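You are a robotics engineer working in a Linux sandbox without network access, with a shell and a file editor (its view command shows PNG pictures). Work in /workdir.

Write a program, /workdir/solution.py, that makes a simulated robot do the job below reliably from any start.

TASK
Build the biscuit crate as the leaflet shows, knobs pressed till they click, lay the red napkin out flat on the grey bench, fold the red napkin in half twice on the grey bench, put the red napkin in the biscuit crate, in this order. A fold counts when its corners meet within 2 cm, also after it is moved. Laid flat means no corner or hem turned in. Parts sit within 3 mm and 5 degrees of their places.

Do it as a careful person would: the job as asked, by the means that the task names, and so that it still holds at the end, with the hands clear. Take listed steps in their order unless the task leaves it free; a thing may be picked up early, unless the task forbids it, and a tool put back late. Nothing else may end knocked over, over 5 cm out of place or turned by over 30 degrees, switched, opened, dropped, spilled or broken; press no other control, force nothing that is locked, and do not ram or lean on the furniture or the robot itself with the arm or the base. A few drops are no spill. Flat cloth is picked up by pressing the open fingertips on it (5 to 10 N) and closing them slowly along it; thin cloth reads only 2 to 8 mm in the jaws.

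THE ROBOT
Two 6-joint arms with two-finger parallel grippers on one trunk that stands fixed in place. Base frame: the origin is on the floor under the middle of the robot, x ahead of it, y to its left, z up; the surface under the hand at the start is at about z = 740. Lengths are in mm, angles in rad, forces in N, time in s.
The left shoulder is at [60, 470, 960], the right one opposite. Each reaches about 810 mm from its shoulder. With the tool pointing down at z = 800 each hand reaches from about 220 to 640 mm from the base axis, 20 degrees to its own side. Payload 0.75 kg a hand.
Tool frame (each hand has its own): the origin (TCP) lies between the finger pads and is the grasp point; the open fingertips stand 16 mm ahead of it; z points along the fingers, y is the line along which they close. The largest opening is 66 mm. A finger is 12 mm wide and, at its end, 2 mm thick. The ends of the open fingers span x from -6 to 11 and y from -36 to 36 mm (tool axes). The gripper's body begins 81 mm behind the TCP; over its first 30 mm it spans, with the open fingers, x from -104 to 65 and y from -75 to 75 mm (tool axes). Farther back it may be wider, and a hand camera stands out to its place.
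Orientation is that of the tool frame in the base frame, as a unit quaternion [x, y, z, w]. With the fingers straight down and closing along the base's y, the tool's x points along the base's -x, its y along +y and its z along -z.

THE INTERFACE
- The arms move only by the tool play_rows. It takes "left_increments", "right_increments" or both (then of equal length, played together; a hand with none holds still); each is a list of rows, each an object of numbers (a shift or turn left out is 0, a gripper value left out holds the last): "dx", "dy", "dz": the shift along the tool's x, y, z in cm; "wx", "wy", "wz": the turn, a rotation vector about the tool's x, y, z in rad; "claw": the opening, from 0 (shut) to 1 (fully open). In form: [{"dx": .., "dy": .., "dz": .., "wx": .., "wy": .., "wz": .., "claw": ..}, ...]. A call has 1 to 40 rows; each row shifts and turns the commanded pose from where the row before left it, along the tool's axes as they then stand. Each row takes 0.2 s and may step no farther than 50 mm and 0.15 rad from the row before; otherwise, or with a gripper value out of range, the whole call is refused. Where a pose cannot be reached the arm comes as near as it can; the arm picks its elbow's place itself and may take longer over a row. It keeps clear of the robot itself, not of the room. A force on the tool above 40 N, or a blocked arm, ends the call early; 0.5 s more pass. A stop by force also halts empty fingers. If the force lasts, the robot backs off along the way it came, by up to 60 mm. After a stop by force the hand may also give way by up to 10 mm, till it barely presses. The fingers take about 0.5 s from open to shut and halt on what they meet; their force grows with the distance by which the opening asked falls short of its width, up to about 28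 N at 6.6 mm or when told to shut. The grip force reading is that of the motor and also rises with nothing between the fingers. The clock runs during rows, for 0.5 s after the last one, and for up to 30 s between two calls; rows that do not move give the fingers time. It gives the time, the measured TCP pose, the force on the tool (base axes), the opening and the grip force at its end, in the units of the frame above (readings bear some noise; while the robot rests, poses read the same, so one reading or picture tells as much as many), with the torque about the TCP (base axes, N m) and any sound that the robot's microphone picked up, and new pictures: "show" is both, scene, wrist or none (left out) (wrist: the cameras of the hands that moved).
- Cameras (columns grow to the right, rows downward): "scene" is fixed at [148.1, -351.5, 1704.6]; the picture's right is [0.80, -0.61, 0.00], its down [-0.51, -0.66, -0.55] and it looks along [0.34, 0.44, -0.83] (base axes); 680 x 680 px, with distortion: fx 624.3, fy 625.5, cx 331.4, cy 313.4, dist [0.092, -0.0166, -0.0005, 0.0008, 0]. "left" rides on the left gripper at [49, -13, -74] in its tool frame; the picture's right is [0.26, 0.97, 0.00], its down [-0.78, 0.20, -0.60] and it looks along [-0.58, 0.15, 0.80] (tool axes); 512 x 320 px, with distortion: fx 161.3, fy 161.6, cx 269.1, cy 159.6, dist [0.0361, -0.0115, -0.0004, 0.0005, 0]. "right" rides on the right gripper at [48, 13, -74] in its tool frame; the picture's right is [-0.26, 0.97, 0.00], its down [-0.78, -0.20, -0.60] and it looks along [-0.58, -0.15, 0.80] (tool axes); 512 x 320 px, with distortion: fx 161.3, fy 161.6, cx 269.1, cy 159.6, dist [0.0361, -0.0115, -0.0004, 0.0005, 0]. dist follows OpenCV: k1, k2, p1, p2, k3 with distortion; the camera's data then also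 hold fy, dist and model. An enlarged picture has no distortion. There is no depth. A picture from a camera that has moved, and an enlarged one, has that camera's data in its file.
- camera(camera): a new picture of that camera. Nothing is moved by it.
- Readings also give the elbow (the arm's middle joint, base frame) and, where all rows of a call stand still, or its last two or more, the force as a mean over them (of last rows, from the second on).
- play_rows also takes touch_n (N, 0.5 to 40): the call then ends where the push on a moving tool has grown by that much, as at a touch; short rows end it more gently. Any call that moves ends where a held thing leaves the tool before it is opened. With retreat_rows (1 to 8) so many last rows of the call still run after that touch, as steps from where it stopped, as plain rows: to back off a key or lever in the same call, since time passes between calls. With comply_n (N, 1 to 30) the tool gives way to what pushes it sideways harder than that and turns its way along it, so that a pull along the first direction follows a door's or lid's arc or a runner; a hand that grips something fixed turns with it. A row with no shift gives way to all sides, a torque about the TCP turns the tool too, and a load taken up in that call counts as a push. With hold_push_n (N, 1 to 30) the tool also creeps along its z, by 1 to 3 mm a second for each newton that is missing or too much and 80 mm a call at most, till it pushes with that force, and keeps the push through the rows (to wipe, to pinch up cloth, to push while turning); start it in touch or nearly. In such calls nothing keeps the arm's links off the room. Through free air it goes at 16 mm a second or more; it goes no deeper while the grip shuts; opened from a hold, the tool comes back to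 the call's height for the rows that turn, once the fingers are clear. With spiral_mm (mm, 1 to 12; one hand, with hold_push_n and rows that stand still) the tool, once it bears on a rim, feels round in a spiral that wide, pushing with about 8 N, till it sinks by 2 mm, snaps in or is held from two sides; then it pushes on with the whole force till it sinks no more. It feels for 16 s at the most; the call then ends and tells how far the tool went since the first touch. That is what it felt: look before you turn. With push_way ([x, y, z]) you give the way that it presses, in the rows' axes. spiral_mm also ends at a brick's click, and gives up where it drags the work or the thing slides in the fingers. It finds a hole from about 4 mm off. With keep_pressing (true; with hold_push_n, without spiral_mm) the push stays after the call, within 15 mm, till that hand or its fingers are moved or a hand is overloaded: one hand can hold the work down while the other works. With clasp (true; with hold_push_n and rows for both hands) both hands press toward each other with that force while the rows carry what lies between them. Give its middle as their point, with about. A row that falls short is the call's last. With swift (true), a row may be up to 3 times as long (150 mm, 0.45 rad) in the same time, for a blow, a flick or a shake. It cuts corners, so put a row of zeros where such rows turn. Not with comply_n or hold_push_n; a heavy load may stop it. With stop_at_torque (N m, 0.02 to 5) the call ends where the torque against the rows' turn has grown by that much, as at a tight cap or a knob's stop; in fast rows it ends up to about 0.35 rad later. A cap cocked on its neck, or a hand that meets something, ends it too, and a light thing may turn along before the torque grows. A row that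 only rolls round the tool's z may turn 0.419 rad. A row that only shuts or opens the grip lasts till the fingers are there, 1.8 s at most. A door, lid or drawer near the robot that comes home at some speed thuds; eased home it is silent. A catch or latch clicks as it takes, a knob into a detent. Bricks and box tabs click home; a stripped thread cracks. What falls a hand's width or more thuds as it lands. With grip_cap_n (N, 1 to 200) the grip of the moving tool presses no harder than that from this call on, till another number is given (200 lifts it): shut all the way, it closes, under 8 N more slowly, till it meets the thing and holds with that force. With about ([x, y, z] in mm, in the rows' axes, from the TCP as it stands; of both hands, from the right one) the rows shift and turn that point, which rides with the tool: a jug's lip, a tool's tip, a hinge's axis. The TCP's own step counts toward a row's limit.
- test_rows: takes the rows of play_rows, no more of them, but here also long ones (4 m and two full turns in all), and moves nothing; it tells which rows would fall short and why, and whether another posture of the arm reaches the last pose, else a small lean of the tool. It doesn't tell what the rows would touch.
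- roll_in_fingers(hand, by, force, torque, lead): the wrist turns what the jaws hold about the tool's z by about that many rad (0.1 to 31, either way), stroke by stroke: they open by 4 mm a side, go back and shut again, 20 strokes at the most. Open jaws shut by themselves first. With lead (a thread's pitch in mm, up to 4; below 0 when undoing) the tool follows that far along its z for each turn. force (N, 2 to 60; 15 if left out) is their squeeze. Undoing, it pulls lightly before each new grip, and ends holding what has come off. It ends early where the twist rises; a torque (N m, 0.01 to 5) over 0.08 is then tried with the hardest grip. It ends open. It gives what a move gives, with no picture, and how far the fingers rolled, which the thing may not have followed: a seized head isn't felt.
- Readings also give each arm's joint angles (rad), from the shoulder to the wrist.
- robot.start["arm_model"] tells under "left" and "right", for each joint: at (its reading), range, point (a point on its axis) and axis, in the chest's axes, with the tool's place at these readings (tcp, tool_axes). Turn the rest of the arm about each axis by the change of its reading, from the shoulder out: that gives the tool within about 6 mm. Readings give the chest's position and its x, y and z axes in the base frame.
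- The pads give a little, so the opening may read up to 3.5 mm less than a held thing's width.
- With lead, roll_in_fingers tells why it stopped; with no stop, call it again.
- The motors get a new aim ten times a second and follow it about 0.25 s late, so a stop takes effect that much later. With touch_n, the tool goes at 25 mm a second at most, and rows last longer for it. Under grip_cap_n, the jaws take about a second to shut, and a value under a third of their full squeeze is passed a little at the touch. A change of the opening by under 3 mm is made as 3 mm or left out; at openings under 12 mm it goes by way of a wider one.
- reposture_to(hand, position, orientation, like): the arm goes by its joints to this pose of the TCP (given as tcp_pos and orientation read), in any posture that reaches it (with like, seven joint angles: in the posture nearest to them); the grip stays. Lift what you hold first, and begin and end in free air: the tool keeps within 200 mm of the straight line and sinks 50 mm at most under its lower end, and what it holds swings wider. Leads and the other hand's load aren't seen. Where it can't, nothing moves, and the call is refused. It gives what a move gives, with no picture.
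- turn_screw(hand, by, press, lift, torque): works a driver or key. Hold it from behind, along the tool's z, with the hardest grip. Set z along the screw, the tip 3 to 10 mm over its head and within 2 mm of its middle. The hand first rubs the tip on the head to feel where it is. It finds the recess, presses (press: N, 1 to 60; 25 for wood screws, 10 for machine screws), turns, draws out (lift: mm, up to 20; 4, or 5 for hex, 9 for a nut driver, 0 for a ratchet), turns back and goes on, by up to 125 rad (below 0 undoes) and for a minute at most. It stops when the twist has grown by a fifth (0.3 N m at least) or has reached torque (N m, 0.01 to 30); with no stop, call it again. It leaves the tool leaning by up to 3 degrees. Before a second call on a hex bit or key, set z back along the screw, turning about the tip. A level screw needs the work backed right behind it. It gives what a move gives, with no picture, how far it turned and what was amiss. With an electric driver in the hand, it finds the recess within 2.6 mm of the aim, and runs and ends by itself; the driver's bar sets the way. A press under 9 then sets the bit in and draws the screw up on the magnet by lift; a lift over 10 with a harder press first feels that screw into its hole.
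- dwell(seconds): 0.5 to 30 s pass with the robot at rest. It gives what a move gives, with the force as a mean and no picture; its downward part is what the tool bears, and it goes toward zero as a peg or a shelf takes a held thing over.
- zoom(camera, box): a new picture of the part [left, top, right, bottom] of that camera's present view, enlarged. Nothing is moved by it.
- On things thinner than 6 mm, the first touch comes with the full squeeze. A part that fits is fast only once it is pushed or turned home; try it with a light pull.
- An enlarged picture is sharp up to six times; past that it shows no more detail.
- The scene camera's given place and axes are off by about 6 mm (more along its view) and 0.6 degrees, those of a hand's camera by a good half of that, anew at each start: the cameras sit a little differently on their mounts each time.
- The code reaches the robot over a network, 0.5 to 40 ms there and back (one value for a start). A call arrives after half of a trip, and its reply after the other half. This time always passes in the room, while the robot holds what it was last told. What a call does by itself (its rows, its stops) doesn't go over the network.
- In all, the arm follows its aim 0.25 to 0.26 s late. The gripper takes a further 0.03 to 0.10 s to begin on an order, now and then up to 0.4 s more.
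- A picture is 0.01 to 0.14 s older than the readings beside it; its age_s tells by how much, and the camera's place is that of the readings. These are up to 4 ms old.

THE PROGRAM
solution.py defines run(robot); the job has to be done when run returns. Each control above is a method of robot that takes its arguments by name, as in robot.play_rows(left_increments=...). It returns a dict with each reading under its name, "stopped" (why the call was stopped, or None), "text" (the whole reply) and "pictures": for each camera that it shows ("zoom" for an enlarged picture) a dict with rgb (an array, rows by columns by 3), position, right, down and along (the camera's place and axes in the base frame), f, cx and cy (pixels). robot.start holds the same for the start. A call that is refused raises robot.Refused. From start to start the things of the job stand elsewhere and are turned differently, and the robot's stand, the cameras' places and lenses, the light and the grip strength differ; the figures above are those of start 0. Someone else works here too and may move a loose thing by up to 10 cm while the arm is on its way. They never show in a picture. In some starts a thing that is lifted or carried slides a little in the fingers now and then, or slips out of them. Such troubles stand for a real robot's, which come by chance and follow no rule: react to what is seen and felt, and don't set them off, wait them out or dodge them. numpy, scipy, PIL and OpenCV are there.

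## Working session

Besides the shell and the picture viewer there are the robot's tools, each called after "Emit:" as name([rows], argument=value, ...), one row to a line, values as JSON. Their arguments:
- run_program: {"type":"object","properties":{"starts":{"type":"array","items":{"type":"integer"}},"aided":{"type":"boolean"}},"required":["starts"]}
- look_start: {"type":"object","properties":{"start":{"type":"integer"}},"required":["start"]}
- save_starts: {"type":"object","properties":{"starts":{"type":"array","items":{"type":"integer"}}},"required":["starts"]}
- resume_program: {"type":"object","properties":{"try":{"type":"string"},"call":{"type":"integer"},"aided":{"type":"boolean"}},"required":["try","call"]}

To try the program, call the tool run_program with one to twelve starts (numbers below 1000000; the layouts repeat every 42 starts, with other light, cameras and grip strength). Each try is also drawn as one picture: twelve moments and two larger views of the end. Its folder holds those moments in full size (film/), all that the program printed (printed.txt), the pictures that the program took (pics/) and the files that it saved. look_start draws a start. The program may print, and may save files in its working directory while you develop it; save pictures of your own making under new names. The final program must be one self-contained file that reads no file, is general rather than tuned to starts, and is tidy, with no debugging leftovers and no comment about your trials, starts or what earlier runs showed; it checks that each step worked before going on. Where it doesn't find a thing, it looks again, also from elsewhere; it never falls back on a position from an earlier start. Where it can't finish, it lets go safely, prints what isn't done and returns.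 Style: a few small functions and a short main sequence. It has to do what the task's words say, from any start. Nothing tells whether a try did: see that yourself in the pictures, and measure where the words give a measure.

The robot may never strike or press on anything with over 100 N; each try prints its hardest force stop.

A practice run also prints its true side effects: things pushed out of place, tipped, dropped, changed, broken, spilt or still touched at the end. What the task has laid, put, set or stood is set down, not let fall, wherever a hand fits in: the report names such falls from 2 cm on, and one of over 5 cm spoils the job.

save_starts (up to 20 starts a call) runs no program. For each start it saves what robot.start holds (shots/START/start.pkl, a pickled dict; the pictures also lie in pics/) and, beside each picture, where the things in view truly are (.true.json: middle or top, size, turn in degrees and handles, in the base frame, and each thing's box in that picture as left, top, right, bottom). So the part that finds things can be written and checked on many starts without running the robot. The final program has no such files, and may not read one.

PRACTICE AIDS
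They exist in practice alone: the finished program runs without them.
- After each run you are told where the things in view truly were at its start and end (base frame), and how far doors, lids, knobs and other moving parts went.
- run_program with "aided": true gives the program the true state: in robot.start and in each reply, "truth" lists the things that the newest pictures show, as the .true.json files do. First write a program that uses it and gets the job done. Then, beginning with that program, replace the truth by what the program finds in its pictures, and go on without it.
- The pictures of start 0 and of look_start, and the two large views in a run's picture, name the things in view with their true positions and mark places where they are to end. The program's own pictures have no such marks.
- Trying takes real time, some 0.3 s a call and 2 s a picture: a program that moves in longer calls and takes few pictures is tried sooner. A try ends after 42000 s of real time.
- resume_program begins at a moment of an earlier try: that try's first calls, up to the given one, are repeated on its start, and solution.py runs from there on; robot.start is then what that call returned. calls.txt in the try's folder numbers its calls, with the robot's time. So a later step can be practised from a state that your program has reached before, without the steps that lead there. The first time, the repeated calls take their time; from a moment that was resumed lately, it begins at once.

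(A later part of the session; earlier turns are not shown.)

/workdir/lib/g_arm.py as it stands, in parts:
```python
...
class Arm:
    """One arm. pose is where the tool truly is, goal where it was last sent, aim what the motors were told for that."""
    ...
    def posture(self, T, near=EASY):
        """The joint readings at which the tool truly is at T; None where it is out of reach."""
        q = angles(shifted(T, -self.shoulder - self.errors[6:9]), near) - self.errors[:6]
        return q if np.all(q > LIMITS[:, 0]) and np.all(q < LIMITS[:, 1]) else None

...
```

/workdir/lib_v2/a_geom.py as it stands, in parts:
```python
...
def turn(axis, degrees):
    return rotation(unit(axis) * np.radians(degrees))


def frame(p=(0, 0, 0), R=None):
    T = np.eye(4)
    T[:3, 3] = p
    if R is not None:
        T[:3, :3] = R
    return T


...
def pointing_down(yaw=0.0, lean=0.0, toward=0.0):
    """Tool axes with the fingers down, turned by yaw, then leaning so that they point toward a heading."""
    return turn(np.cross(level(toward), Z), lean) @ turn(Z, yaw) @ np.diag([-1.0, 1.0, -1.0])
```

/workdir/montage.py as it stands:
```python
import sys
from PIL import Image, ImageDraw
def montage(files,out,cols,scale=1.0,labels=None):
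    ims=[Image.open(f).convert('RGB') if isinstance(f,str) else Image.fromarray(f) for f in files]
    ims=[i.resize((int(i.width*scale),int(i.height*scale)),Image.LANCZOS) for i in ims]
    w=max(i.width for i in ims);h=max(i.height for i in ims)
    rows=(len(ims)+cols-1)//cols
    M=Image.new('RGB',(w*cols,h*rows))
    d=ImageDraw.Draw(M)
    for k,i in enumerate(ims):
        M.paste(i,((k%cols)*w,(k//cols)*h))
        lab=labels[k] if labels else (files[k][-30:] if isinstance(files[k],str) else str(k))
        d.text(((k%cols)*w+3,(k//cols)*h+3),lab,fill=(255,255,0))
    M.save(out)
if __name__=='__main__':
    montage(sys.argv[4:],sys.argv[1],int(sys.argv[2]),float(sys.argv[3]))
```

Emit:
run_program(starts=[1,5,7,12])

```text
start 1: the program crashed; ended at 78 s after 119 calls; force stops 0; side effects: crate back is still touched; picture: runs/015_start1/film.png
truly, at the start (base frame, mm): crate base middle [428.0, 26.0, 779.0], turned -88.0 degrees; green fir side middle [484.0, 419.0, 773.0], turned 4.0 degrees; red star side middle [487.0, 384.0, 773.0], turned 4.0 degrees; cream arched side middle [490.0, 350.0, 784.0], turned 4.0 degrees; green fir side middle [492.0, 315.0, 773.0], turned 4.0 degrees; handle rail middle [478.0, 500.0, 781.0], turned 4.0 degrees; handle rail middle [482.0, 457.0, 781.0], turned 4.0 degrees; red corner knob middle [303.0, 522.0, 751.0], turned 95.0 degrees; red corner knob middle [303.0, 435.0, 759.0], turned 140.0 degrees; red corner knob middle [284.0, 374.0, 751.0], turned 58.0 degrees; red corner knob middle [369.0, 271.0, 752.0], turned -51.0 degrees; red napkin middle [483.0, -229.0, 757.0], its own corners [[441.0, -255.0, 740.0], [388.0, -229.0, 757.0], [434.0, -199.0, 771.0], [572.0, -304.0,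 741.0]], 25% lying open; grey bench top [645.0, 30.0, 740.0], turned 90.0 degrees; biscuit crate top [428.0, 26.0, 749.0], turned -88.0 degrees; crate parts board middle [461.0, 403.0, 750.0], turned -86.0 degrees
truly, at the end (base frame, mm): crate base middle [403.0, 61.0, 779.0], turned -94.0 degrees; green fir side middle [484.0, 419.0, 773.0], turned 4.0 degrees; red star side middle [487.0, 384.0, 773.0], turned 4.0 degrees; cream arched side middle [489.0, 352.0, 917.0], turned 4.0 degrees; green fir side middle [492.0, 315.0, 773.0], turned 4.0 degrees; handle rail middle [478.0, 500.0, 781.0], turned 4.0 degrees; handle rail middle [482.0, 457.0, 781.0], turned 4.0 degrees; red corner knob middle [303.0, 522.0, 751.0], turned 95.0 degrees; red corner knob middle [303.0, 435.0, 759.0], turned 140.0 degrees; red corner knob middle [284.0, 374.0, 751.0], turned 58.0 degrees; red corner knob middle [369.0, 271.0, 752.0], turned -51.0 degrees; red napkin middle [483.0, -229.0, 757.0], its own corners [[441.0, -255.0, 740.0], [388.0, -229.0, 757.0], [434.0, -199.0, 771.0], [572.0, -304.0, 741.0]], 25% lying open; grey bench top [645.0, 30.0, 740.0], turned 90.0 degrees; biscuit crate top [403.0, 61.0, 749.0], turned -94.0 degrees; crate parts board middle [461.0, 403.0, 750.0], turned -86.0 degrees; biscuit crate leaflet middle [792.0, 115.0, 873.0], turned -90.0 degrees
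Traceback (most recent call last):
  File "solution.py", line 956, in run
    build_walls(cell, parts)
    ~~~~~~~~~~~^^^^^^^^^^^^^
  File "solution.py", line 903, in build_walls
    fit_part(cell, part, frame([x * PITCH, y * PITCH, POST_TOP if part.shape is RAIL else FLOOR], turn(Z, 90 * x)))
    ~~~~~~~~^^^^^^^^^^^^^^^^^^^^^^^^^^^^^^^^^^^^^^^^^^^^^^^^^^^^^^^^^^^^^^^^^^^^^^^^^^^^^^^^^^^^^^^^^^^^^^^^^^^^^^^
  File "solution.py", line 868, in fit_part
    swing_over(arm, over(0), OVER_CRATE + height + 10)
    ~~~~~~~~~~^^^^^^^^^^^^^^^^^^^^^^^^^^^^^^^^^^^^^^^^
  File "solution.py", line 750, in swing_over
    arm.swing(shifted(T, (top - T[2, 3]) * Z), q)
    ~~~~~~~~~^^^^^^^^^^^^^^^^^^^^^^^^^^^^^^^^^^^^
  File "solution.py", line 598, in swing
    self.took(self.robot.reposture_to(
              ~~~~~~~~~~~~~~~~~~~~~~~^
  File "solution.py", line 918, in g
    r = f(**k)
Refused: it found no way there; nothing moved

start 5: the program ran to its end; ended at 90 s after 131 calls; force stops 0; side effects: none; picture: runs/015_start5/film.png
truly, at the start (base frame, mm): crate base middle [435.0, 98.0, 779.0], turned -83.0 degrees; green fir side middle [469.0, 404.0, 773.0], turned 3.0 degrees; red star side middle [471.0, 369.0, 773.0], turned 3.0 degrees; cream arched side middle [473.0, 334.0, 784.0], turned 3.0 degrees; green fir side middle [475.0, 299.0, 773.0], turned 3.0 degrees; handle rail middle [465.0, 485.0, 781.0], turned 3.0 degrees; handle rail middle [467.0, 442.0, 781.0], turned 3.0 degrees; red corner knob middle [309.0, 509.0, 751.0], turned 95.0 degrees; red corner knob middle [305.0, 441.0, 759.0], turned -124.0 degrees; red corner knob middle [259.0, 345.0, 751.0], turned 161.0 degrees; red corner knob middle [330.0, 303.0, 759.0],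 turned -12.0 degrees; red napkin middle [483.0, -229.0, 757.0], its own corners [[441.0, -255.0, 740.0], [388.0, -229.0, 757.0], [434.0, -199.0, 771.0], [572.0, -304.0, 741.0]], 25% lying open; grey bench top [645.0, 30.0, 740.0], turned 90.0 degrees; biscuit crate top [435.0, 98.0, 749.0], turned -83.0 degrees; crate parts board middle [445.0, 387.0, 750.0], turned -87.0 degrees; biscuit crate leaflet middle [765.0, 154.0, 873.0], turned -85.0 degrees
truly, at the end (base frame, mm): crate base middle [427.0, 93.0, 779.0], turned -87.0 degrees; green fir side middle [469.0, 404.0, 773.0], turned 3.0 degrees; red star side middle [471.0, 369.0, 773.0], turned 3.0 degrees; cream arched side middle [473.0, 334.0, 784.0], turned 3.0 degrees; green fir side middle [475.0, 299.0, 773.0], turned 3.0 degrees; handle rail middle [465.0, 485.0, 781.0], turned 3.0 degrees; handle rail middle [467.0, 442.0, 781.0], turned 3.0 degrees; red corner knob middle [309.0, 509.0, 751.0], turned 95.0 degrees; red corner knob middle [305.0, 441.0, 759.0], turned -124.0 degrees; red corner knob middle [259.0, 345.0, 751.0], turned 161.0 degrees; red corner knob middle [330.0, 303.0, 759.0], turned -12.0 degrees; red napkin middle [483.0, -229.0, 757.0], its own corners [[441.0, -255.0, 740.0], [388.0, -229.0, 757.0], [434.0, -199.0, 771.0], [572.0, -304.0, 741.0]], 25% lying open; grey bench top [645.0, 30.0, 740.0], turned 90.0 degrees; biscuit crate top [427.0, 93.0, 749.0], turned -87.0 degrees; crate parts board middle [445.0, 387.0, 750.0], turned -87.0 degrees
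FAILED the base did not come within reach

start 7: the program ran to its end; ended at 259 s after 301 calls; force stops 0; side effects: none; picture: runs/015_start7/film.png
truly, at the start (base frame, mm): crate base middle [476.0, 62.0, 779.0], turned -84.0 degrees; green fir side middle [499.0, 402.0, 773.0], turned -1.0 degrees; red star side middle [498.0, 367.0, 773.0], turned -1.0 degrees; cream arched side middle [497.0, 332.0, 784.0], turned -1.0 degrees; green fir side middle [496.0, 297.0, 773.0], turned -1.0 degrees; handle rail middle [501.0, 483.0, 781.0], turned -1.0 degrees; handle rail middle [500.0, 440.0, 781.0], turned -1.0 degrees; red corner knob middle [361.0, 208.0, 751.0], turned -113.0 degrees; red corner knob middle [282.0, 258.0, 751.0], turned -77.0 degrees; red corner knob middle [343.0, 455.0, 759.0], turned 124.0 degrees; red corner knob middle [320.0, 407.0, 759.0], turned 24.0 degrees; red napkin middle [425.0, -206.0, 754.0], its own corners [[397.0, -250.0, 741.0], [331.0, -202.0, 741.0], [399.0, -81.0, 747.0], [529.0, -258.0, 743.0]], 35% lying open; grey bench top [645.0, 30.0, 740.0], turned 90.0 degrees; biscuit crate top [476.0, 62.0, 749.0], turned -84.0 degrees
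truly, at the end (base frame, mm): crate base middle [405.0, 88.0, 779.0], turned -90.0 degrees; green fir side middle [405.0, -26.0, 775.0], turned -180.0 degrees; red star side middle [290.0, 87.0, 775.0], turned -90.0 degrees; cream arched side middle [520.0, 89.0, 786.0], turned 90.0 degrees; green fir side middle [404.0, 203.0, 775.0], turned 0.0 degrees; handle rail middle [406.0, -27.0, 822.0], turned -180.0 degrees; handle rail middle [405.0, 204.0, 822.0], turned 0.0 degrees; red corner knob middle [357.0, 225.0, 751.0], turned 105.0 degrees; red corner knob middle [282.0, 258.0, 751.0], turned -77.0 degrees; red corner knob middle [342.0, 455.0, 759.0], turned 138.0 degrees; red corner knob middle [320.0, 407.0, 759.0], turned 2.0 degrees; red napkin middle [425.0, -206.0, 754.0], its own corners [[397.0, -250.0, 741.0], [331.0, -202.0, 741.0], [393.0, -74.0, 741.0], [529.0, -258.0, 743.0]], 35% lying open; grey bench top [645.0, 30.0, 740.0], turned 90.0 degrees; biscuit crate top [405.0, 88.0, 749.0], turned -90.0 degrees; crate parts board middle [473.0, 388.0, 750.0], turned -91.0 degrees

start 12: the program ran to its end; ended at 220 s after 259 calls; force stops 0; side effects: crate front is still touched; picture: runs/015_start12/film.png
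truly, at the start (base frame, mm): crate base middle [414.0, 117.0, 779.0], turned -93.0 degrees; green fir side middle [499.0, 408.0, 773.0], turned -5.0 degrees; red star side middle [496.0, 373.0, 773.0], turned -5.0 degrees; cream arched side middle [493.0, 338.0, 784.0], turned -5.0 degrees; green fir side middle [490.0, 303.0, 773.0], turned -5.0 degrees; handle rail middle [507.0, 488.0, 781.0], turned -5.0 degrees; handle rail middle [503.0, 446.0, 781.0], turned -5.0 degrees; red corner knob middle [275.0, 500.0, 751.0], turned -144.0 degrees; red corner knob middle [355.0, 409.0, 759.0], turned -101.0 degrees; red corner knob middle [279.0, 346.0, 751.0], turned 164.0 degrees; red corner knob middle [286.0, 292.0, 751.0], turned 69.0 degrees; red napkin middle [432.0, -273.0, 758.0], its own corners [[386.0, -296.0, 741.0], [393.0, -211.0, 791.0], [382.0, -202.0, 776.0], [509.0, -367.0, 741.0]], 25% lying open; grey bench top [645.0, 30.0, 740.0], turned 90.0 degrees; biscuit crate top [414.0, 117.0, 749.0], turned -93.0 degrees; crate parts board middle [473.0, 395.0, 750.0], turned -95.0 degrees
truly, at the end (base frame, mm): crate base middle [387.0, 69.0, 779.0], turned -89.0 degrees; green fir side middle [499.0, 408.0, 773.0], turned -5.0 degrees; red star side middle [274.0, 71.0, 905.0], turned -91.0 degrees; cream arched side middle [502.0, 71.0, 786.0], turned 91.0 degrees; green fir side middle [490.0, 303.0, 773.0], turned -5.0 degrees; handle rail middle [507.0, 488.0, 781.0], turned -5.0 degrees; handle rail middle [503.0, 446.0, 781.0], turned -5.0 degrees; red corner knob middle [275.0, 500.0, 751.0], turned -144.0 degrees; red corner knob middle [355.0, 409.0, 759.0], turned -101.0 degrees; red corner knob middle [279.0, 346.0, 751.0],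 turned 164.0 degrees; red corner knob middle [286.0, 292.0, 751.0], turned 69.0 degrees; red napkin middle [432.0, -273.0, 758.0], its own corners [[386.0, -296.0, 741.0], [393.0, -211.0, 791.0], [382.0, -202.0, 776.0], [509.0, -367.0, 741.0]], 25% lying open; grey bench top [645.0, 30.0, 740.0], turned 90.0 degrees; biscuit crate top [387.0, 69.0, 749.0], turned -89.0 degrees; crate parts board middle [473.0, 395.0, 750.0], turned -95.0 degrees
FAILED a side or a rail does not go into its place
```

```bash
cd /workdir && cat runs/015_start7/log.txt | cut -c1-170; echo; tail -n 14 runs/015_start1/log.txt | cut -c1-170; echo; tail -n 22 runs/015_start5/log.txt | cut -c1-170
```

```text
   4 #5 survey 0.93 0.67 [0.83, 0.94, 0.98, 0.96, 0.94, 0.84, 0.81, 0.0] [-2.8 -6.9  1.7  0.2 -0.1 -0.1]
   8 #12 cal left 920 1023 [  4.  -10.3  -7.9] [-0.4 -2.  -3.1]
  11 #19 cal left 717 927 [0.4 1.9 0.5] [ 0.2  0.3 -0.1]
  14 #26 cal left 1072 1251 [-1.3 -0.9 -0. ] [-0.5 -0.2  0.1]
  17 #33 cal left 580 838 [-1.   0.6 -0. ] [-0.1 -0.2  0.1]
  20 #40 cal left 942 1098 [-0.7  0.7 -1.3] [ 0.1 -0.2  0. ]
  24 #47 cal left 899 1050 [-0.8 -0.6  0.2] [ 0.2 -0.2  0.1]
  26 #54 cal left 773 853 [-0.2  0.  -0.2] [-0. -0. -0.]
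  26 #54 errors [ 0.4  0.1  0.1 -0.7 -1.3  4. ] [-2.5 -9.3 -0.9  0.2 -1.4  6.6]
  31 #62 cal right 802 891 [-2.  -3.  -4.8] [-1.4 -2.9  0.9]
  34 #69 cal right 1084 1267 [-0.1  0.4  0.8] [-0.2  0.1  0.2]
  37 #76 cal right 943 1137 [ 0.3 -1.7  0.5] [ 0.  0. -0.]
  40 #83 cal right 765 916 [ 0.1 -0.7 -0.4] [0.1 0.2 0.1]
  40 #83 errors [ 0.9  0.2 -0.  -3.2 -0.8  0.4] [-1.1 -6.7 -1.4 -0.1  2.6  1.6]
  43 #84 fetch [-80.   19.3  -8.8]
  45 #86 crate 0 0.61 [-0.5 -0.8  0. ]
  50 #89 post l p [351.7 153.1 784. ] err [ 0.2 -1.6 -1. ] [-0.2 -0.   0.1] F [ 4.1 -4.1  9.5] w 21.60
  58 #95 crate 0 0.64 [-0.6 -0.9 -0.1]
  58 #95 fetch [-8.3 -5.8 -2.8]
  60 #96 == part cream 1 0
  60 #96 plan 2.18 (0, 0, 20)
  65 #100 take 0.75 [-1.2  1.6  0.  -0.   0.  -0. ]
  68 #102 shut l p [500.9 323.5 810.4] err [0.5 1.1 0.4] [-0.  -0.3 -0.3] F [ 5.5 -1.3  7.5] w 5.40
  72 #104 lifted l p [499.8 323.8 947.7] err [-0.6  1.5  0.8] [-0.  -0.1 -0.2] F [ 0.  -1.  -5.3] w 5.40
  77 #111   watch 0.80 0.83 part [ 0.1 -0.3 -2.4 -0.1 -0.2 -0.1] base [0.8 0.6 0. ] err [ 0.1  0.4 -4.2] F [ 1.3 -0.8  2.8]
  77 #111    misfit 83.60 [-0.3  0.9 76.5 -0.3  0.4 77.5]
  82 #117   watch 0.82 0.85 part [ 0.1  0.2  0.3  0.  -0.1 -0.1] base [ 0.3  0.3 -0. ] err [-0.3 -0.2 -1.6] F [ 1.3 -0.3  3.1]
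  82 #117    misfit 55.60 [-0.1  0.7 54.  -0.1  0.9 54.6]
  86 #122   watch 0.82 0.84 part [-0.  -0.6  0.1 -0.1 -0.  -0. ] base [ 0.2  0.1 -0. ] err [-0.4  0.9 -2.1] F [ 2.1 -3.1  2.6]
  86 #122    misfit in [ 0.4  0.8 38.4  0.4  0.7 38.8]
  91 #127   watch 0.48 0.76 part [ 0.  -0.1  0.4  0.  -0.  -0.2] base [0.2 0.1 0. ] err [-0.1  0.3  4.4] F [-0.3  0.8 10.1]
  91 #127    misfit down [-0.2  0.2  1.  -0.2  0.   0.5]
  95 #130 == part red -1 0
  95 #130 plan 0.08 (0, 0, 0)
  99 #134 take 0.52 [-0.1  1.6  0.  -0.   0.  -0.1]
 103 #136 shut l p [501.9 357.6 788.2] err [-0.7  0.4 -0.8] [0.1 0.  0.1] F [ 1.5 -0.5  7.5] w 4.90
 106 #138 lifted l p [501.4 358.8 927.8] err [-1.2  1.7  1.8] [ 0.1  0.2 -0.2] F [ 0.2  0.2 -6.3] w 4.90
 112 #145   watch 0.66 0.80 part [ 0.2  0.7 -1.   1.  -0.1  0. ] base [-0.5 -0.3  0. ] err [-0.1 -0.4 -0.7] F [ 0.  -1.2  3.4]
 112 #145    misfit 83.60 [-0.7  0.8 83.9 -0.8  0.  79.7]
 116 #151   watch 0.78 0.72 part [-0.   0.7  0.1  0.   0.1  0.1] base [0.1 0.  0. ] err [ 0.2  0.6 -0.1] F [ 0.8 -1.9  2.7]
 116 #151    misfit 55.60 [-1.3  0.4 55.6 -1.3 -0.  55.6]
 120 #156   watch 0.82 0.71 part [ 0.   1.1 -0.9  0.1 -0.  -0.1] base [-0.1 -0.1  0. ] err [ 0.1 -0.1 -1.4] F [0.1 0.1 3.4]
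 120 #156    misfit in [-1.1  0.3 38.5 -1.1  0.1 38. ]
 125 #161   watch 0.68 0.66 part [ 0.2  0.  -0.5  0.4  0.1  0.1] base [-0.  -0.5  0.2] err [ 0.1 -1.2  5.2] F [-2.4  5.5 14.9]
 125 #161    misfit down [0.7 0.5 0.7 0.7 0.5 0.8]
 129 #164 == part green 0 1
 129 #164 plan 0.11 (0, 0, 0)
 133 #168 take 0.50 [-0.   1.2 -0.  -0.   0.  -0.1]
 137 #170 shut l p [500.7 287.7 789.6] err [0.1 0.7 0.6] [ 0.1  0.1 -0.3] F [-1.2  0.2  6.7] w 4.90
 140 #172 lifted l p [501.5 287.7 925.4] err [ 0.9  0.8 -0.6] [-0.   0.2 -0.4] F [ 0.   1.1 -6.3] w 4.90
 145 #179   watch 0.68 0.81 part [ 0.8  0.1 -2.4  0.1 -0.1 -0.1] base [ 0.  -0.  -0.1] err [-0.1 -1.1 -1.6] F [0.5 0.  3.3]
 145 #179    misfit 83.60 [ 0.4 -0.8 79.4  0.4 -1.2 79.8]
 149 #185   watch 0.67 0.82 part [-0.1  0.1 -0.   0.1 -0.  -0.1] base [ 0.  0. -0.] err [-0.1 -1.9  1.2] F [ 1.2 -1.   3.6]
 149 #185    misfit 55.60 [-0.3 -1.4 56.7 -0.3 -2.2 56.9]
 153 #190   watch 0.51 0.80 part [ 0.2  0.1 -0.3  0.1  0.   0.1] base [ 0.1 -0.   0. ] err [-0.5  0.8 -0.8] F [ 1.2 -1.   3.8]
 153 #190    misfit in [-0.1  1.1 39.2 -0.1  0.7 39.8]
 158 #195   watch 0.65 0.76 part [-0.6  0.1  0.4  0.2  0.1 -0.1] base [0.1 0.1 0. ] err [-0.   0.6  3.5] F [-3.3  1.7 12.5]
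 158 #195    misfit down [-0.6  0.6 -0.2 -0.6  0.5  0.1]
 161 #198 == part green 0 -1
 161 #198 plan 2.80 (0, 180, 20)
 165 #202 take 0.55 [-0.1  1.8  0.  -0.   0.  -0.1]
 169 #204 shut l p [502.8 393.  787.2] err [-0.5  0.9 -0.7] [ 0.1  0.2 -0.2] F [ 6.3 -1.2  7.6] w 4.90
 172 #206 lifted l p [503.  394.  925.7] err [-0.4  1.9  0.7] [ 0.2 -0.  -0.2] F [ 0.7  0.6 -5.7] w 4.90
 178 #213   watch 0.82 0.65 part [ 0.3  0.1 -3.   0.2 -0.2 -0.2] base [-0.2  0.1 -0. ] err [-0.8  0.4 -3.2] F [ 1.9 -2.1  3.3]
 178 #213    misfit 83.60 [ 0.2 -0.6 77.8  0.2 -0.5 76.9]
 183 #219   watch 0.76 0.64 part [ 0.3  0.1 -0.1 -0.1  0.1 -0.1] base [ 0.  -0.1  0. ] err [-1.9 -0.9 -2.5] F [ 0.2 -1.1  4.8]
 183 #219    misfit 55.60 [ 1.8  1.  52.2  1.8 -0.1 53.7]
 187 #224   watch 0.74 0.66 part [ 0.1  0.  -0.4 -0.  -0.1 -0. ] base [ 0.  -0.1  0.1] err [-0.4  0.5 -0.4] F [ 1.6 -3.1  3.6]
 187 #224    misfit in [ 0.6 -0.7 39.6  0.6 -0.7 40. ]
 191 #229   watch 0.70 0.67 part [-0.1  0.1  0.6  0.1  0.1  0.1] base [ 0.2  0.1 -0.1] err [-0.1 -0.4  3.6] F [-4.9  9.3  6.3]
 191 #229    misfit down [ 0.3  0.1 -0.1  0.3  0.6  0.5]
 195 #232 == part brown 0 1
 195 #232 plan 0.08 (0, 0, 0)
 200 #236 take 0.31 [-0.2  2.1 -0.   0.  -0.  -0. ]
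 203 #238 shut l p [505.4 431.3 792.5] err [ 0.8  1.  -2.5] [-0.2  0.1 -0.1] F [-7.6 -0.2  2.6] w 8.60
 206 #240 lifted l p [504.7 431.6 917.5] err [ 0.1  1.3 -2.5] [-0.2  0.3  0.1] F [-0.7 -0.7 -6.6] w 8.60
 212 #247   watch 0.61 0.76 part [-0.1 -0.1 -2.5  0.  -0.1 -0.1] base [-0.1  0.7 -0.1] err [-0.7  0.   0.2] F [1.2 0.  3. ]
 212 #247    misfit 33.00 [-0.9 -1.1 30.7 -0.9 -0.7 30.6]
 215 #253   watch 0.58 0.76 part [-0.3 -0.  -0.   0.1 -0.1 -0.2] base [-0.1 -0.1 -0. ] err [-0.5  0.3  0.2] F [-1.5  1.5  1.6]
 215 #253    misfit 24.00 [-0.6  0.5 24.1 -0.6  0.3 24.2]
 219 #258   watch 0.64 0.69 part [ 0.3  0.1 -0.1 -0.1  0.1  0. ] base [ 0.  -0.1 -0. ] err [ 0.2  0.7 -0.8] F [ 0.3 -1.7  3.8]
 219 #258    misfit in [0.6 0.9 7.9 0.6 0.9 8.2]
 222 #263   watch 0.73 0.72 part [-0.2  0.   0.6 -0.2  0.4 -0. ] base [0.3 0.4 0. ] err [0.9 0.8 3.8] F [-3.5  1.7 11.4]
 222 #263    misfit down [0.6 0.6 0.3 0.6 0.5 0.5]
 226 #266 == part brown 0 -1
 226 #266 plan 2.43 (0, 180, 20)
 229 #270 take 0.55 [-0.7  2.5 -0.   0.  -0.   0. ]
 233 #272 shut l p [506.  473.2 792.2] err [ 0.9 -0.2 -1.7] [-0.1  0.1  0. ] F [4.7 0.4 6.5] w 9.20
 236 #274 lifted l p [505.9 473.8 917.6] err [ 0.9  0.4 -1.4] [0.1 0.1 0. ] F [-0.7  0.  -6.5] w 9.50
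 242 #281   watch 0.77 0.59 part [-0.1  0.2 -3.  -0.  -0.3 -0.2] base [-0.2 -0.1 -0. ] err [-0.4 -0.8 -3.5] F [ 0.6 -1.6  1.8]
 242 #281    misfit 33.00 [ 0.4  0.7 26.7  0.4  0.2 26.2]
 246 #287   watch 0.76 0.59 part [ 0.1  0.2 -0.  -0.  -0.2 -0. ] base [ 0.1 -0.   0. ] err [-1.1 -1.1 -2.7] F [ 0.9 -2.   3.7]
 246 #287    misfit 24.00 [ 1.2  1.1 21.2  1.2  0.6 21.4]
 250 #292   watch 0.69 0.52 part [ 0.1 -0.4 -0.  -1.6 -0.3 -0.2] base [-0.3  1.1  0. ] err [0.3 1.9 0.1] F [-1.2  2.8  3. ]
 250 #292    misfit in [-0.6 -0.4  9.7 -0.6 -1.   8.5]
 253 #297   watch 0.66 0.53 part [-0.1 -0.4  1.2 -0.9 -0.1  0.1] base [ 0.6  0.6 -0.2] err [-0.4  0.7  3.7] F [-4.5  7.6  5.9]
 253 #297    misfit down [ 0.6 -0.1  1.   0.6  0.5  0.6]
 259 #301 done

  40 #83 cal right 906 1119 [ 0.6  0.7 -0.8] [-0.2 -0.1 -0.1]
  44 #90 cal right 887 1065 [ 0.3 -0.7 -0.4] [-0.   0.3  0.1]
  47 #97 cal right 761 856 [-0.3 -0.3  0.5] [-0.   0.  -0.1]
  47 #97 errors [ 1.  -0.   0.4 -2.2  2.1 -0.3] [ 4.8  7.1 -0.1  1.   1.4  0. ]
  50 #98 fetch [-23.5  37.7  -5.4]
  52 #100 crate 0 0.69 [0.4 0.2 0.1]
  57 #103 post l p [301.5 142.6 784.8] err [-0.6 -1.8 -0.2] [-0.1 -0.2  0. ] F [ 2.5 -4.   7.7] w 21.80
  63 #109 crate 0 0.73 [0.6 0.5 0.1]
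  63 #109 fetch [0.8 2.8 1. ]
  65 #110 == part cream 1 0
  65 #110 plan 5.30 (180, 180, -30)
  71 #114 take 0.79 [ 1.3  1.3  0.  -0.  -0.   0.1]
  75 #116 shut l p [479.7 356.9 810.9] err [-0.1 -0.7  1.4] [-0.3 -0.1 -0.3] F [-1.1  0.   3.3] w 5.20
  78 #118 lifted l p [478.3 359.5 943.6] err [-1.5  1.9 -2.9] [0.3 0.1 0.4] F [-0.7  0.7 -8.3] w 5.20

  33 #69 cal right 1108 1273 [-0.9  0.5  1.4] [ 0.6 -0.4 -0.1]
  36 #76 cal right 948 1177 [-1.  -2.5  1.1] [-0.  -0.1  0. ]
  40 #83 cal right 898 1025 [-4.4  0.8 -0.9] [-0.3 -0.5 -0.4]
  40 #83 errors [-1.3 -0.7  1.1  3.4 -0.7  4.3] [-14.1  -8.6  -4.8   0.9  -1.2   1.7]
  42 #84 fetch [-22.2 -16.5 -10. ]
  44 #86 crate 0 0.68 [1.1 1.1 0.1]
  49 #89 post l p [294.7 189.4 785. ] err [ 1.7 -0.1 -0. ] [-0.  -0.4 -0.2] F [0.1 0.  3.5] w 0.00
  52 #94 crate 0 0.07 [ 3.4  1.1 -0.3]
  52 #98 crate 1 0.67 [ 1.9  1.5 -0.1]
  52 #98 fetch [-111.7    4.1   -9.2]
  54 #100 crate 0 0.61 [0.9 0.1 0. ]
  60 #103 post l p [385.5 170.2 785.9] err [1.6 0.3 0.9] [ 0.1 -0.3 -0.2] F [-0.1  0.   6.3] w 21.80
  68 #109 crate 0 0.60 [1.  0.9 0.1]
  68 #109 fetch [-19.  -14.5  -7.1]
  69 #111 crate 0 0.60 [0.2 0.6 0.1]
  74 #114 post l p [296.5 192.7 785.7] err [ 2.3 -0.7  0.7] [ 0.1 -0.4  0.1] F [0.1 0.6 4.8] w 21.80
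  79 #120 crate 0 0.63 [0.9 0.8 0.1]
  79 #120 fetch [-17.5 -13.3  -6.8]
  80 #122 crate 0 0.60 [-0.   0.5  0.1]
  85 #125 post l p [295.3 192.7 786.2] err [ 2.2 -0.2  1.2] [ 0.1 -0.5  0.2] F [ 0.7 -0.1  7.3] w 21.80
  90 #131 crate 0 0.59 [0.9 1.2 0. ]
  90 #131 FAILED the base did not come within reach
```

```bash
cd /workdir && grep -n -A70 "== part red" runs/015_start12/log.txt | cut -c1-170; ls runs/015_start12
```

```text
35: 100 #135 == part red -1 0
36- 100 #135 plan 0.06 (0, 0, 0)
37- 105 #139 take 0.68 [ 0.4  0.4  0.   0.  -0.   0.1]
38- 109 #141 shut l p [512.5 391.1 790.7] err [-0.4  0.1  1.7] [-0.1 -0.3 -0.2] F [ 5.  -1.1  9.9] w 4.90
39- 112 #143 lifted l p [510.6 391.6 924.1] err [-2.3  0.5 -1.9] [-0.   0.4 -0.1] F [-0.5 -0.7 -6.6] w 4.90
40- 117 #150   watch 0.68 0.73 part [ 1.2 -0.9  0.2 -0.8  0.3 -0.2] base [-1.6  0.5  0.1] err [-0.8 -1.   0.4] F [ 1.2 -0.7  3.3]
41- 117 #150    misfit 83.60 [ 2.3  2.6 82.5  2.3  1.  85.9]
42- 122 #156   watch 0.75 0.70 part [ 0.5  0.5 -0.1  0.2  0.1 -0.1] base [ 0.7 -0.1 -0.1] err [ 1.   0.5 -0.9] F [ 1.8 -1.5  4.2]
43- 122 #156    misfit 55.60 [-1.1  1.7 55.5 -1.1  0.2 53.7]
44- 126 #161   watch 0.79 0.70 part [ 0.3  1.1  0.9 -1.6 -0.   0.2] base [ 0.4 -0.6  0.1] err [ 0.6  1.3 -1.1] F [ 1.2 -0.3  4.8]
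45- 126 #161    misfit in [-3.4  0.5 37.5 -3.4  0.7 43.3]
46- 130 #166   watch 0.40 0.62 part [ 0.3  0.   1.3 -0.5  0.9  0. ] base [ 0.5 -0.2  0.1] err [ 1.2 -4.5 18.7] F [-6.3 10.1 24.9]
47- 130 #166    misfit down [ 5.2  0.8 12.2  5.1  1.7 19.5]
48- 138 #173   watch 0.35 0.69 part [-0.6  0.1  0.   0.1 -0.1  0.3] base [ 0.1  1.9 -1. ] err [-0.6  0.1 -1.3] F [ 1.2 -0.6  2.8]
49- 138 #173    misfit 83.60 [ 3.7 -4.2 82.4  3.7  1.6 82.3]
50- 143 #179   watch 0.34 0.70 part [-0.2  0.   0.1  0.2 -0.1 -0.3] base [-0.6  0.5  0.1] err [1.9 1.5 0.3] F [ 0.7 -0.7  3.5]
51- 143 #179    misfit 55.60 [-1.2  2.5 56.9 -1.2  2.6 55.2]
52- 147 #184   watch 0.39 0.68 part [-0.3  0.2  0.1 -0.  -0.2  0.1] base [ 0.1 -0.  -0.1] err [ 1.1 -0.8  1.2] F [ 0.3 -1.8  4.7]
53- 147 #184    misfit in [ 0.7  0.7 41.9  0.7  0.7 41.8]
54- 152 #189   watch 0.61 0.64 part [-0.2  0.   0.2 -0.2 -0.1 -0.3] base [-0.  0.  0.] err [ 1.2 -2.2 14.2] F [-4.7  9.3 24. ]
55- 152 #189    misfit down [ 3.   2.6  7.9  2.9  0.1 12.8]
56- 160 #196   watch 0.54 0.72 part [ 0.2  0.7  2.  -1.9 -0.2  0.3] base [-1.3  0.6 -0.3] err [-0.4 -0.2 -1.2] F [0.9 0.  2.9]
57- 160 #196    misfit 83.60 [ 0.9  0.4 80.2  0.8  1.8 88.5]
58- 164 #202   watch 0.63 0.69 part [-0.2  0.  -0.1  0.4 -0.1  0.1] base [ 0.5  0.5 -0. ] err [-0.4  0.1 -1.4] F [ 0.2 -0.6  3.7]
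59- 164 #202    misfit 55.60 [ 0.4 -1.1 55.2  0.4 -1.1 53. ]
60- 168 #207   watch 0.65 0.68 part [-0.1  0.2 -0.1 -0.   0.2 -0.1] base [ 0.1 -0.   0. ] err [-1.3  0.8 -0.2] F [ 0.3 -0.2  3.2]
61- 168 #207    misfit in [-1.1 -1.1 40.3 -1.1 -1.9 40.2]
62- 173 #212   watch 0.63 0.62 part [-0.3  0.  -0.4 -0.   0.4 -0.3] base [ 0.4 -0.2  0. ] err [ 1.  -2.  13.4] F [-2.9  5.7 23.6]
63- 173 #212    misfit down [ 2.   1.6  8.2  2.  -0.3  9.7]
64- 181 #219   watch 0.44 0.69 part [ 0.2  0.7  1.9 -1.5 -0.6  0.3] base [-1.8  0.9 -0.3] err [-1.1  0.7  0.1] F [-0.9  2.   2.7]
65- 181 #219    misfit 83.60 [ 0.  -0.3 82.5 -0.1  2.  88.6]
66- 186 #225   watch 0.57 0.67 part [-0.2  0.8  0.4 -0.6  0.2  0.2] base [ 0.5  0.5 -0.1] err [ 0.2 -0.4 -0.2] F [ 0.3 -2.2  3.4]
67- 186 #225    misfit 55.60 [ 0.2 -0.7 54.7  0.2 -0.  57. ]
68- 190 #230   watch 0.57 0.65 part [-0.3  0.1 -0.5  0.1  0.4 -0.1] base [0.2 0.  0.1] err [ 0.2 -0.1  0. ] F [ 0.9 -1.1  4.5]
69- 190 #230    misfit in [-0.3 -0.1 40.4 -0.3 -0.1 40. ]
70- 195 #235   watch 0.46 0.60 part [-0.8  0.  -0.4 -0.   0.6 -0.3] base [ 1.1 -0.3 -0.1] err [ 0.7 -1.5 12.1] F [-3.9  6.8 23.1]
71- 195 #235    misfit down [ 1.7 -0.6  6.7  1.7 -1.3  8.6]
72- 203 #242   watch 0.35 0.74 part [ 0.   0.2  0.6 -0.4 -0.2 -0. ] base [-2.   0.9 -0.3] err [-0.2 -0.8 -0.5] F [ 0.3 -0.8  2.4]
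73- 203 #242    misfit 83.60 [ 2.1  1.  82.6  2.1  2.4 84.7]
74- 207 #248   watch 0.49 0.67 part [-0.3  0.2 -0.3  0.   0.5  0.3] base [ 0.4  0.1 -0. ] err [ 0.7 -0.1 -0.5] F [ 1.  -0.1  3.4]
75- 207 #248    misfit 55.60 [-0.  -0.2 55.1 -0.   0.4 54.6]
76- 211 #253   watch 0.52 0.59 part [-0.5  0.4  0.1 -0.4  0.4  0.3] base [ 0.3  0.2 -0.1] err [-0.3 -0.   0.2] F [ 0.7 -1.7  3.9]
77- 211 #253    misfit in [-0.2 -2.  40.4 -0.2 -0.5 41.4]
78- 216 #258   watch 0.28 0.59 part [-0.2 -0.  -0.3  0.1  0.3  0.2] base [-0.2 -0.8  0.2] err [ 0.5 -0.1  8.2] F [-1.9  5.1 18.2]
79- 216 #258    misfit down [-1.2  1.6  4.5 -1.2  0.1  3.4]
80- 220 #259 FAILED a side or a rail does not go into its place
calls.txt
film
film.png
log.txt
pics
printed.txt
solution.py
v0005_survey.jpg
v0100_take.jpg
v0111_watch.jpg
v0117_watch.jpg
v0122_watch.jpg
v0127_watch.jpg
v0132_watch.jpg
v0139_take.jpg
v0150_watch.jpg
v0156_watch.jpg
v0161_watch.jpg
v0166_watch.jpg
v0173_watch.jpg
v0179_watch.jpg
v0184_watch.jpg
v0189_watch.jpg
v0196_watch.jpg
v0202_watch.jpg
v0207_watch.jpg
v0212_watch.jpg
v0219_watch.jpg
v0225_watch.jpg
v0230_watch.jpg
v0235_watch.jpg
v0242_watch.jpg
v0248_watch.jpg
v0253_watch.jpg
v0258_watch.jpg
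```

```bash
cd /workdir/runs/015_start12 && python3 ../../montage.py /tmp/k.png 1 1.0 v0161_watch.jpg v0166_watch.jpg v0212_watch.jpg v0258_watch.jpg; ls -la --time-style=full-iso log.txt solution.py ../015_start7/log.txt
```

```text
-rw-r--r-- 1 agent agent  7455 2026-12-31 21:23:50.461905207 +0000 ../015_start7/log.txt
-rw-r--r-- 1 agent agent  6442 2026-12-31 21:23:21.824151854 +0000 log.txt
-rw-r--r-- 1 agent agent 46567 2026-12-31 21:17:36.992737101 +0000 solution.py
```

View /tmp/k.png

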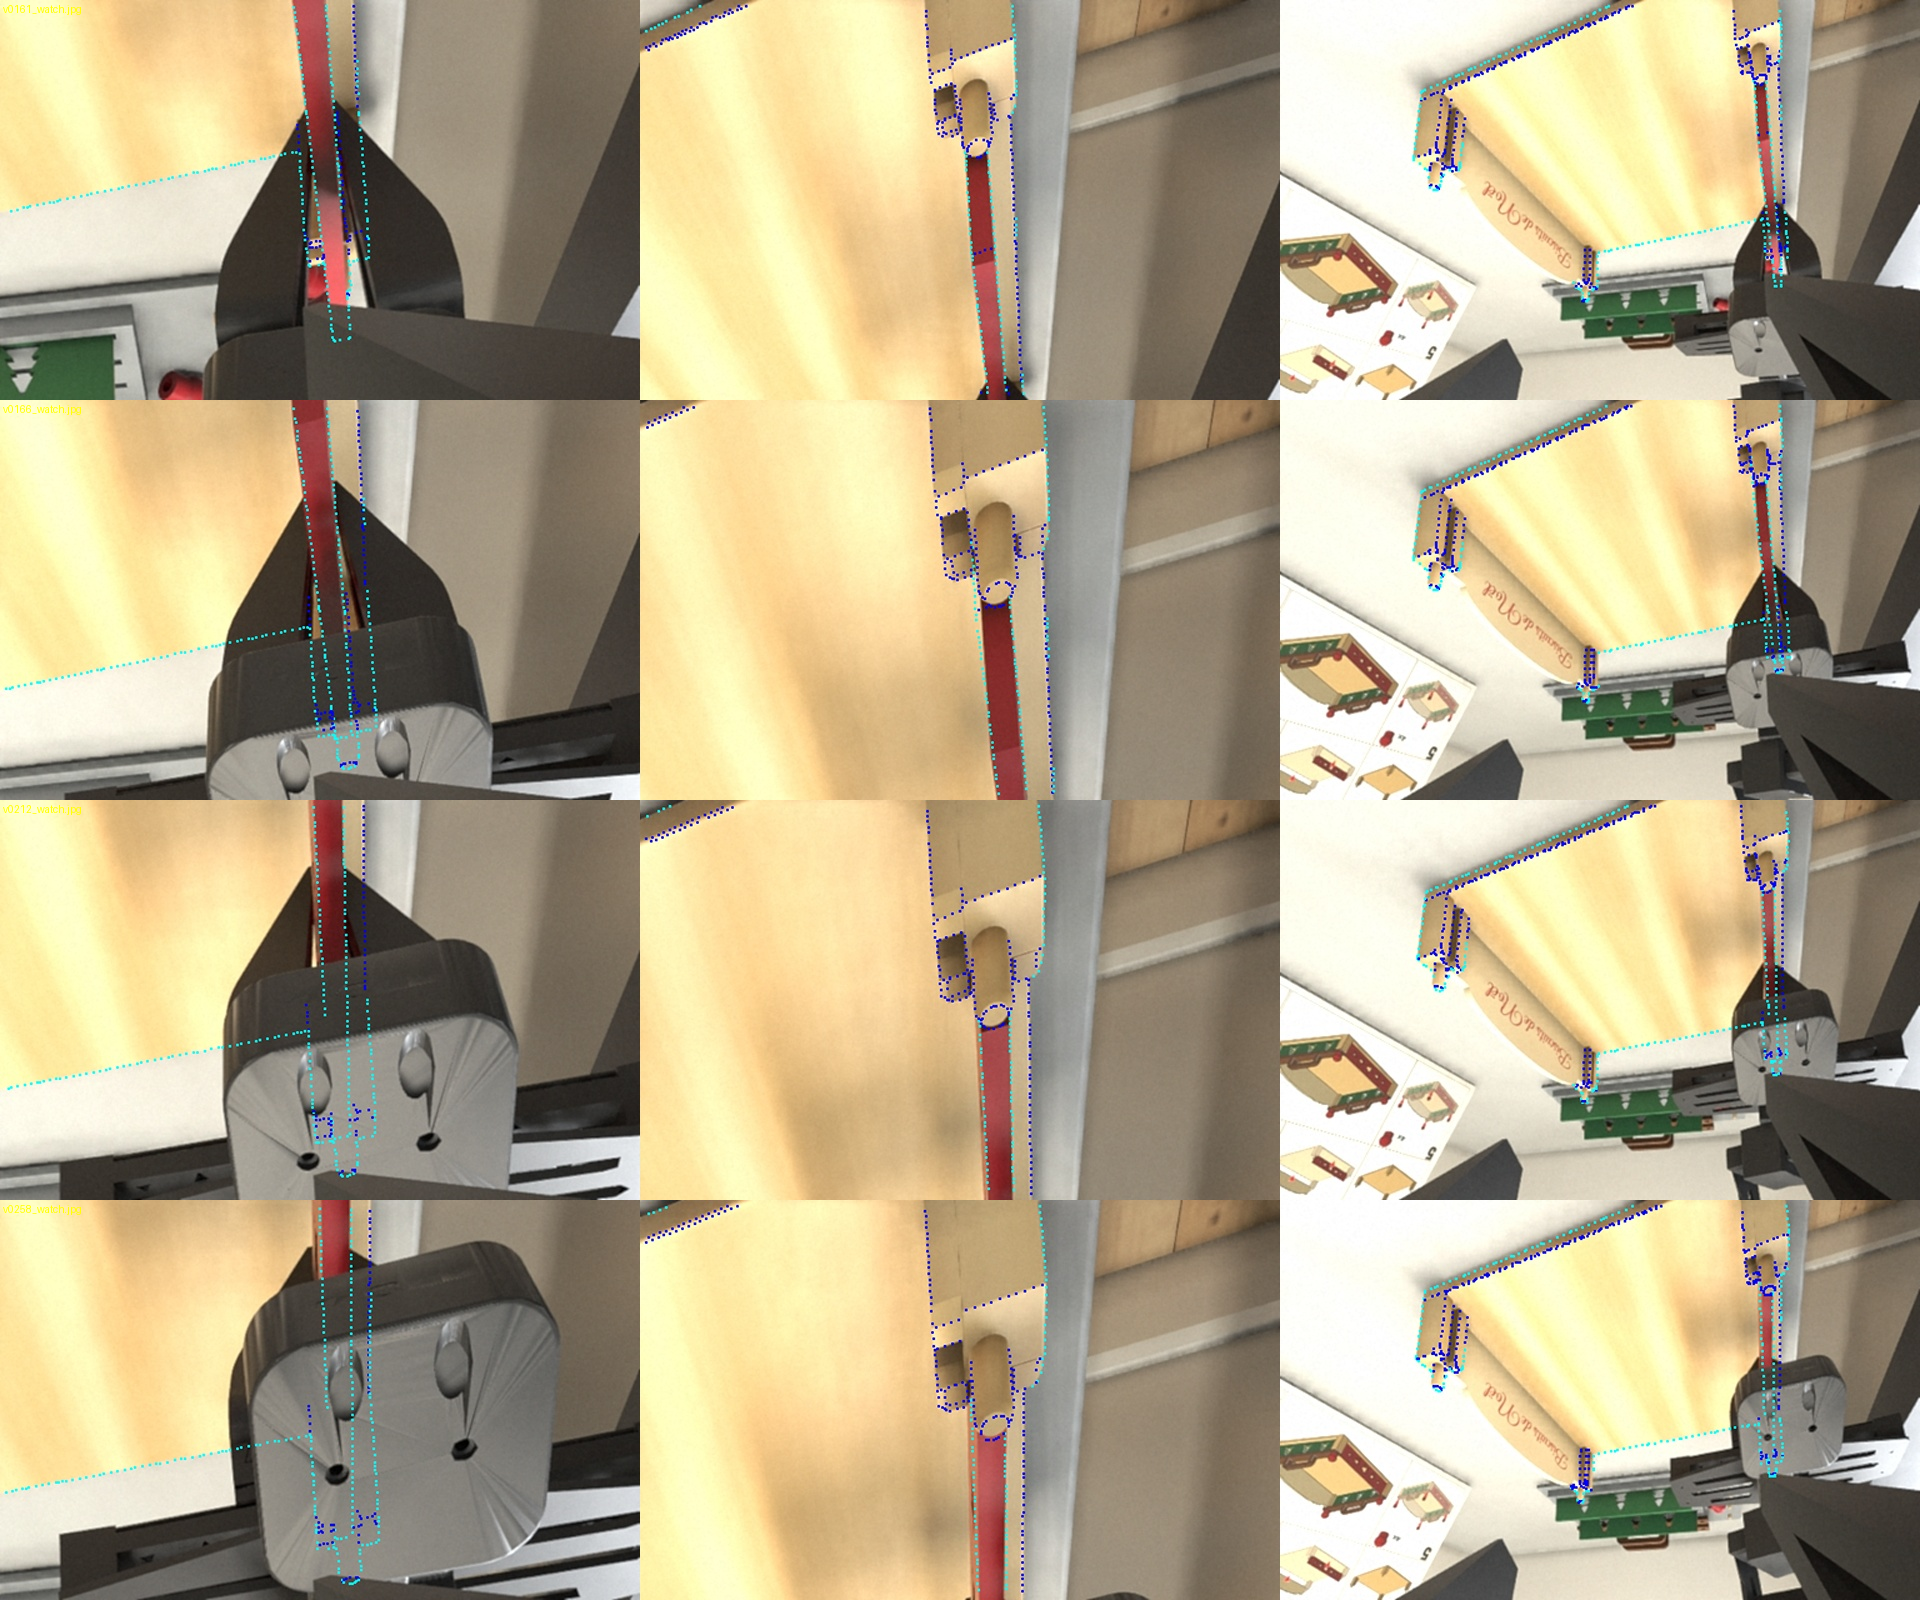

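```bash
cd /workdir && tail -n 6 runs/015_start1/calls.txt | cut -c1-600; sed -n 85,92p runs/015_start5/calls.txt | cut -c1-300; cat > t14.py <<'E'
from load import *
st=pickle.load(open('shots/1/start.pkl','rb'))
print(st.keys()); print(st['arm_model']['left']['range']); print(st['text'][:1500])
class Rb: start=st
L=Arm(Rb,'left'); L.errors[:]=0
for T in (frame([480,357,943],turn(Z,4)@turn(Y,-30)@pointing_down(180)),frame([513,67,928],turn(Z,267)@turn(Y,-30)@pointing_down(180)),frame([513,67,928],turn(Z,87)@turn(Y,30)@pointing_down(0))):
    print(T[:3,2],L.posture(T))
E
python3 t14.py
```

```text
113 70.8 s dwell
114 70.8 s zoom
115 73.2 s play_rows
116 74.7 s play_rows
117 76.2 s play_rows
118 77.8 s play_rows
85 44.1 s reposture_to
86 44.1 s zoom
87 45.5 s play_rows
88 47.8 s play_rows
89 49.3 s play_rows
90 50.8 s play_rows
91 52.5 s play_rows
92 52.5 s zoom
dict_keys(['stopped', 'text', 'clock', 'left_tcp_pos', 'left_orientation', 'left_wrist_force', 'left_torque', 'left_width', 'left_grasp_force', 'left_joint angles', 'left_elbow', 'right_tcp_pos', 'right_orientation', 'right_wrist_force', 'right_torque', 'right_width', 'right_grasp_force', 'right_joint angles', 'right_elbow', 'chest position', 'chest axes', 'pictures', 'arm_model'])
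[[-3.05433, 3.05433], [-1.81514, 1.22173], [0.0, 0.0], [0.03491, 3.10669], [-3.05433, 3.05433], [-1.8326, 2.19911], [-3.05433, 3.05433]]
clock: 0.0
left_tcp_pos: [397.5, 289.4, 1043.5]
left_orientation: [0.001, 1.0, 0.003, -0.005]
left_wrist_force: [0.0, -0.2, -0.1]
left_torque: [-0.03, -0.03, 0.03]
left_width: 65.9
left_grasp_force: 0.1
left_joint angles: [0.492, 0.087, 0.0, 1.518, 0.0, 1.548, 0.49]
left_elbow: [135.0, 430.0, 1253.9]
right_tcp_pos: [335.7, -111.3, 998.2]
right_orientation: [-0.001, 1.0, -0.005, -0.004]
right_wrist_force: [1.3, -0.4, 0.8]
right_torque: [0.04, 0.01, 0.0]
right_width: 65.9
right_grasp_force: 0.0
right_joint angles: [0.916, 0.34, 0.0, 1.314, 0.0, 1.501, 0.913]
right_elbow: [154.9, -346.0, 1223.2]
chest position: [0.0, 0.0, 960.1]
chest axes: [[1.0, 0.0, 0.0], [0.0, 1.0, 0.0], [0.0, 0.0, 1.0]]
[ 0.5   0.03 -0.87] [-0.36  0.06  2.    0.36  0.63  2.47]
[-0.03 -0.5  -0.87] [-0.58  0.77  0.91 -0.48  1.21 -1.99]
[-0.03 -0.5  -0.87] [-0.58  0.77  0.91 -0.48  1.21 -1.99]
```

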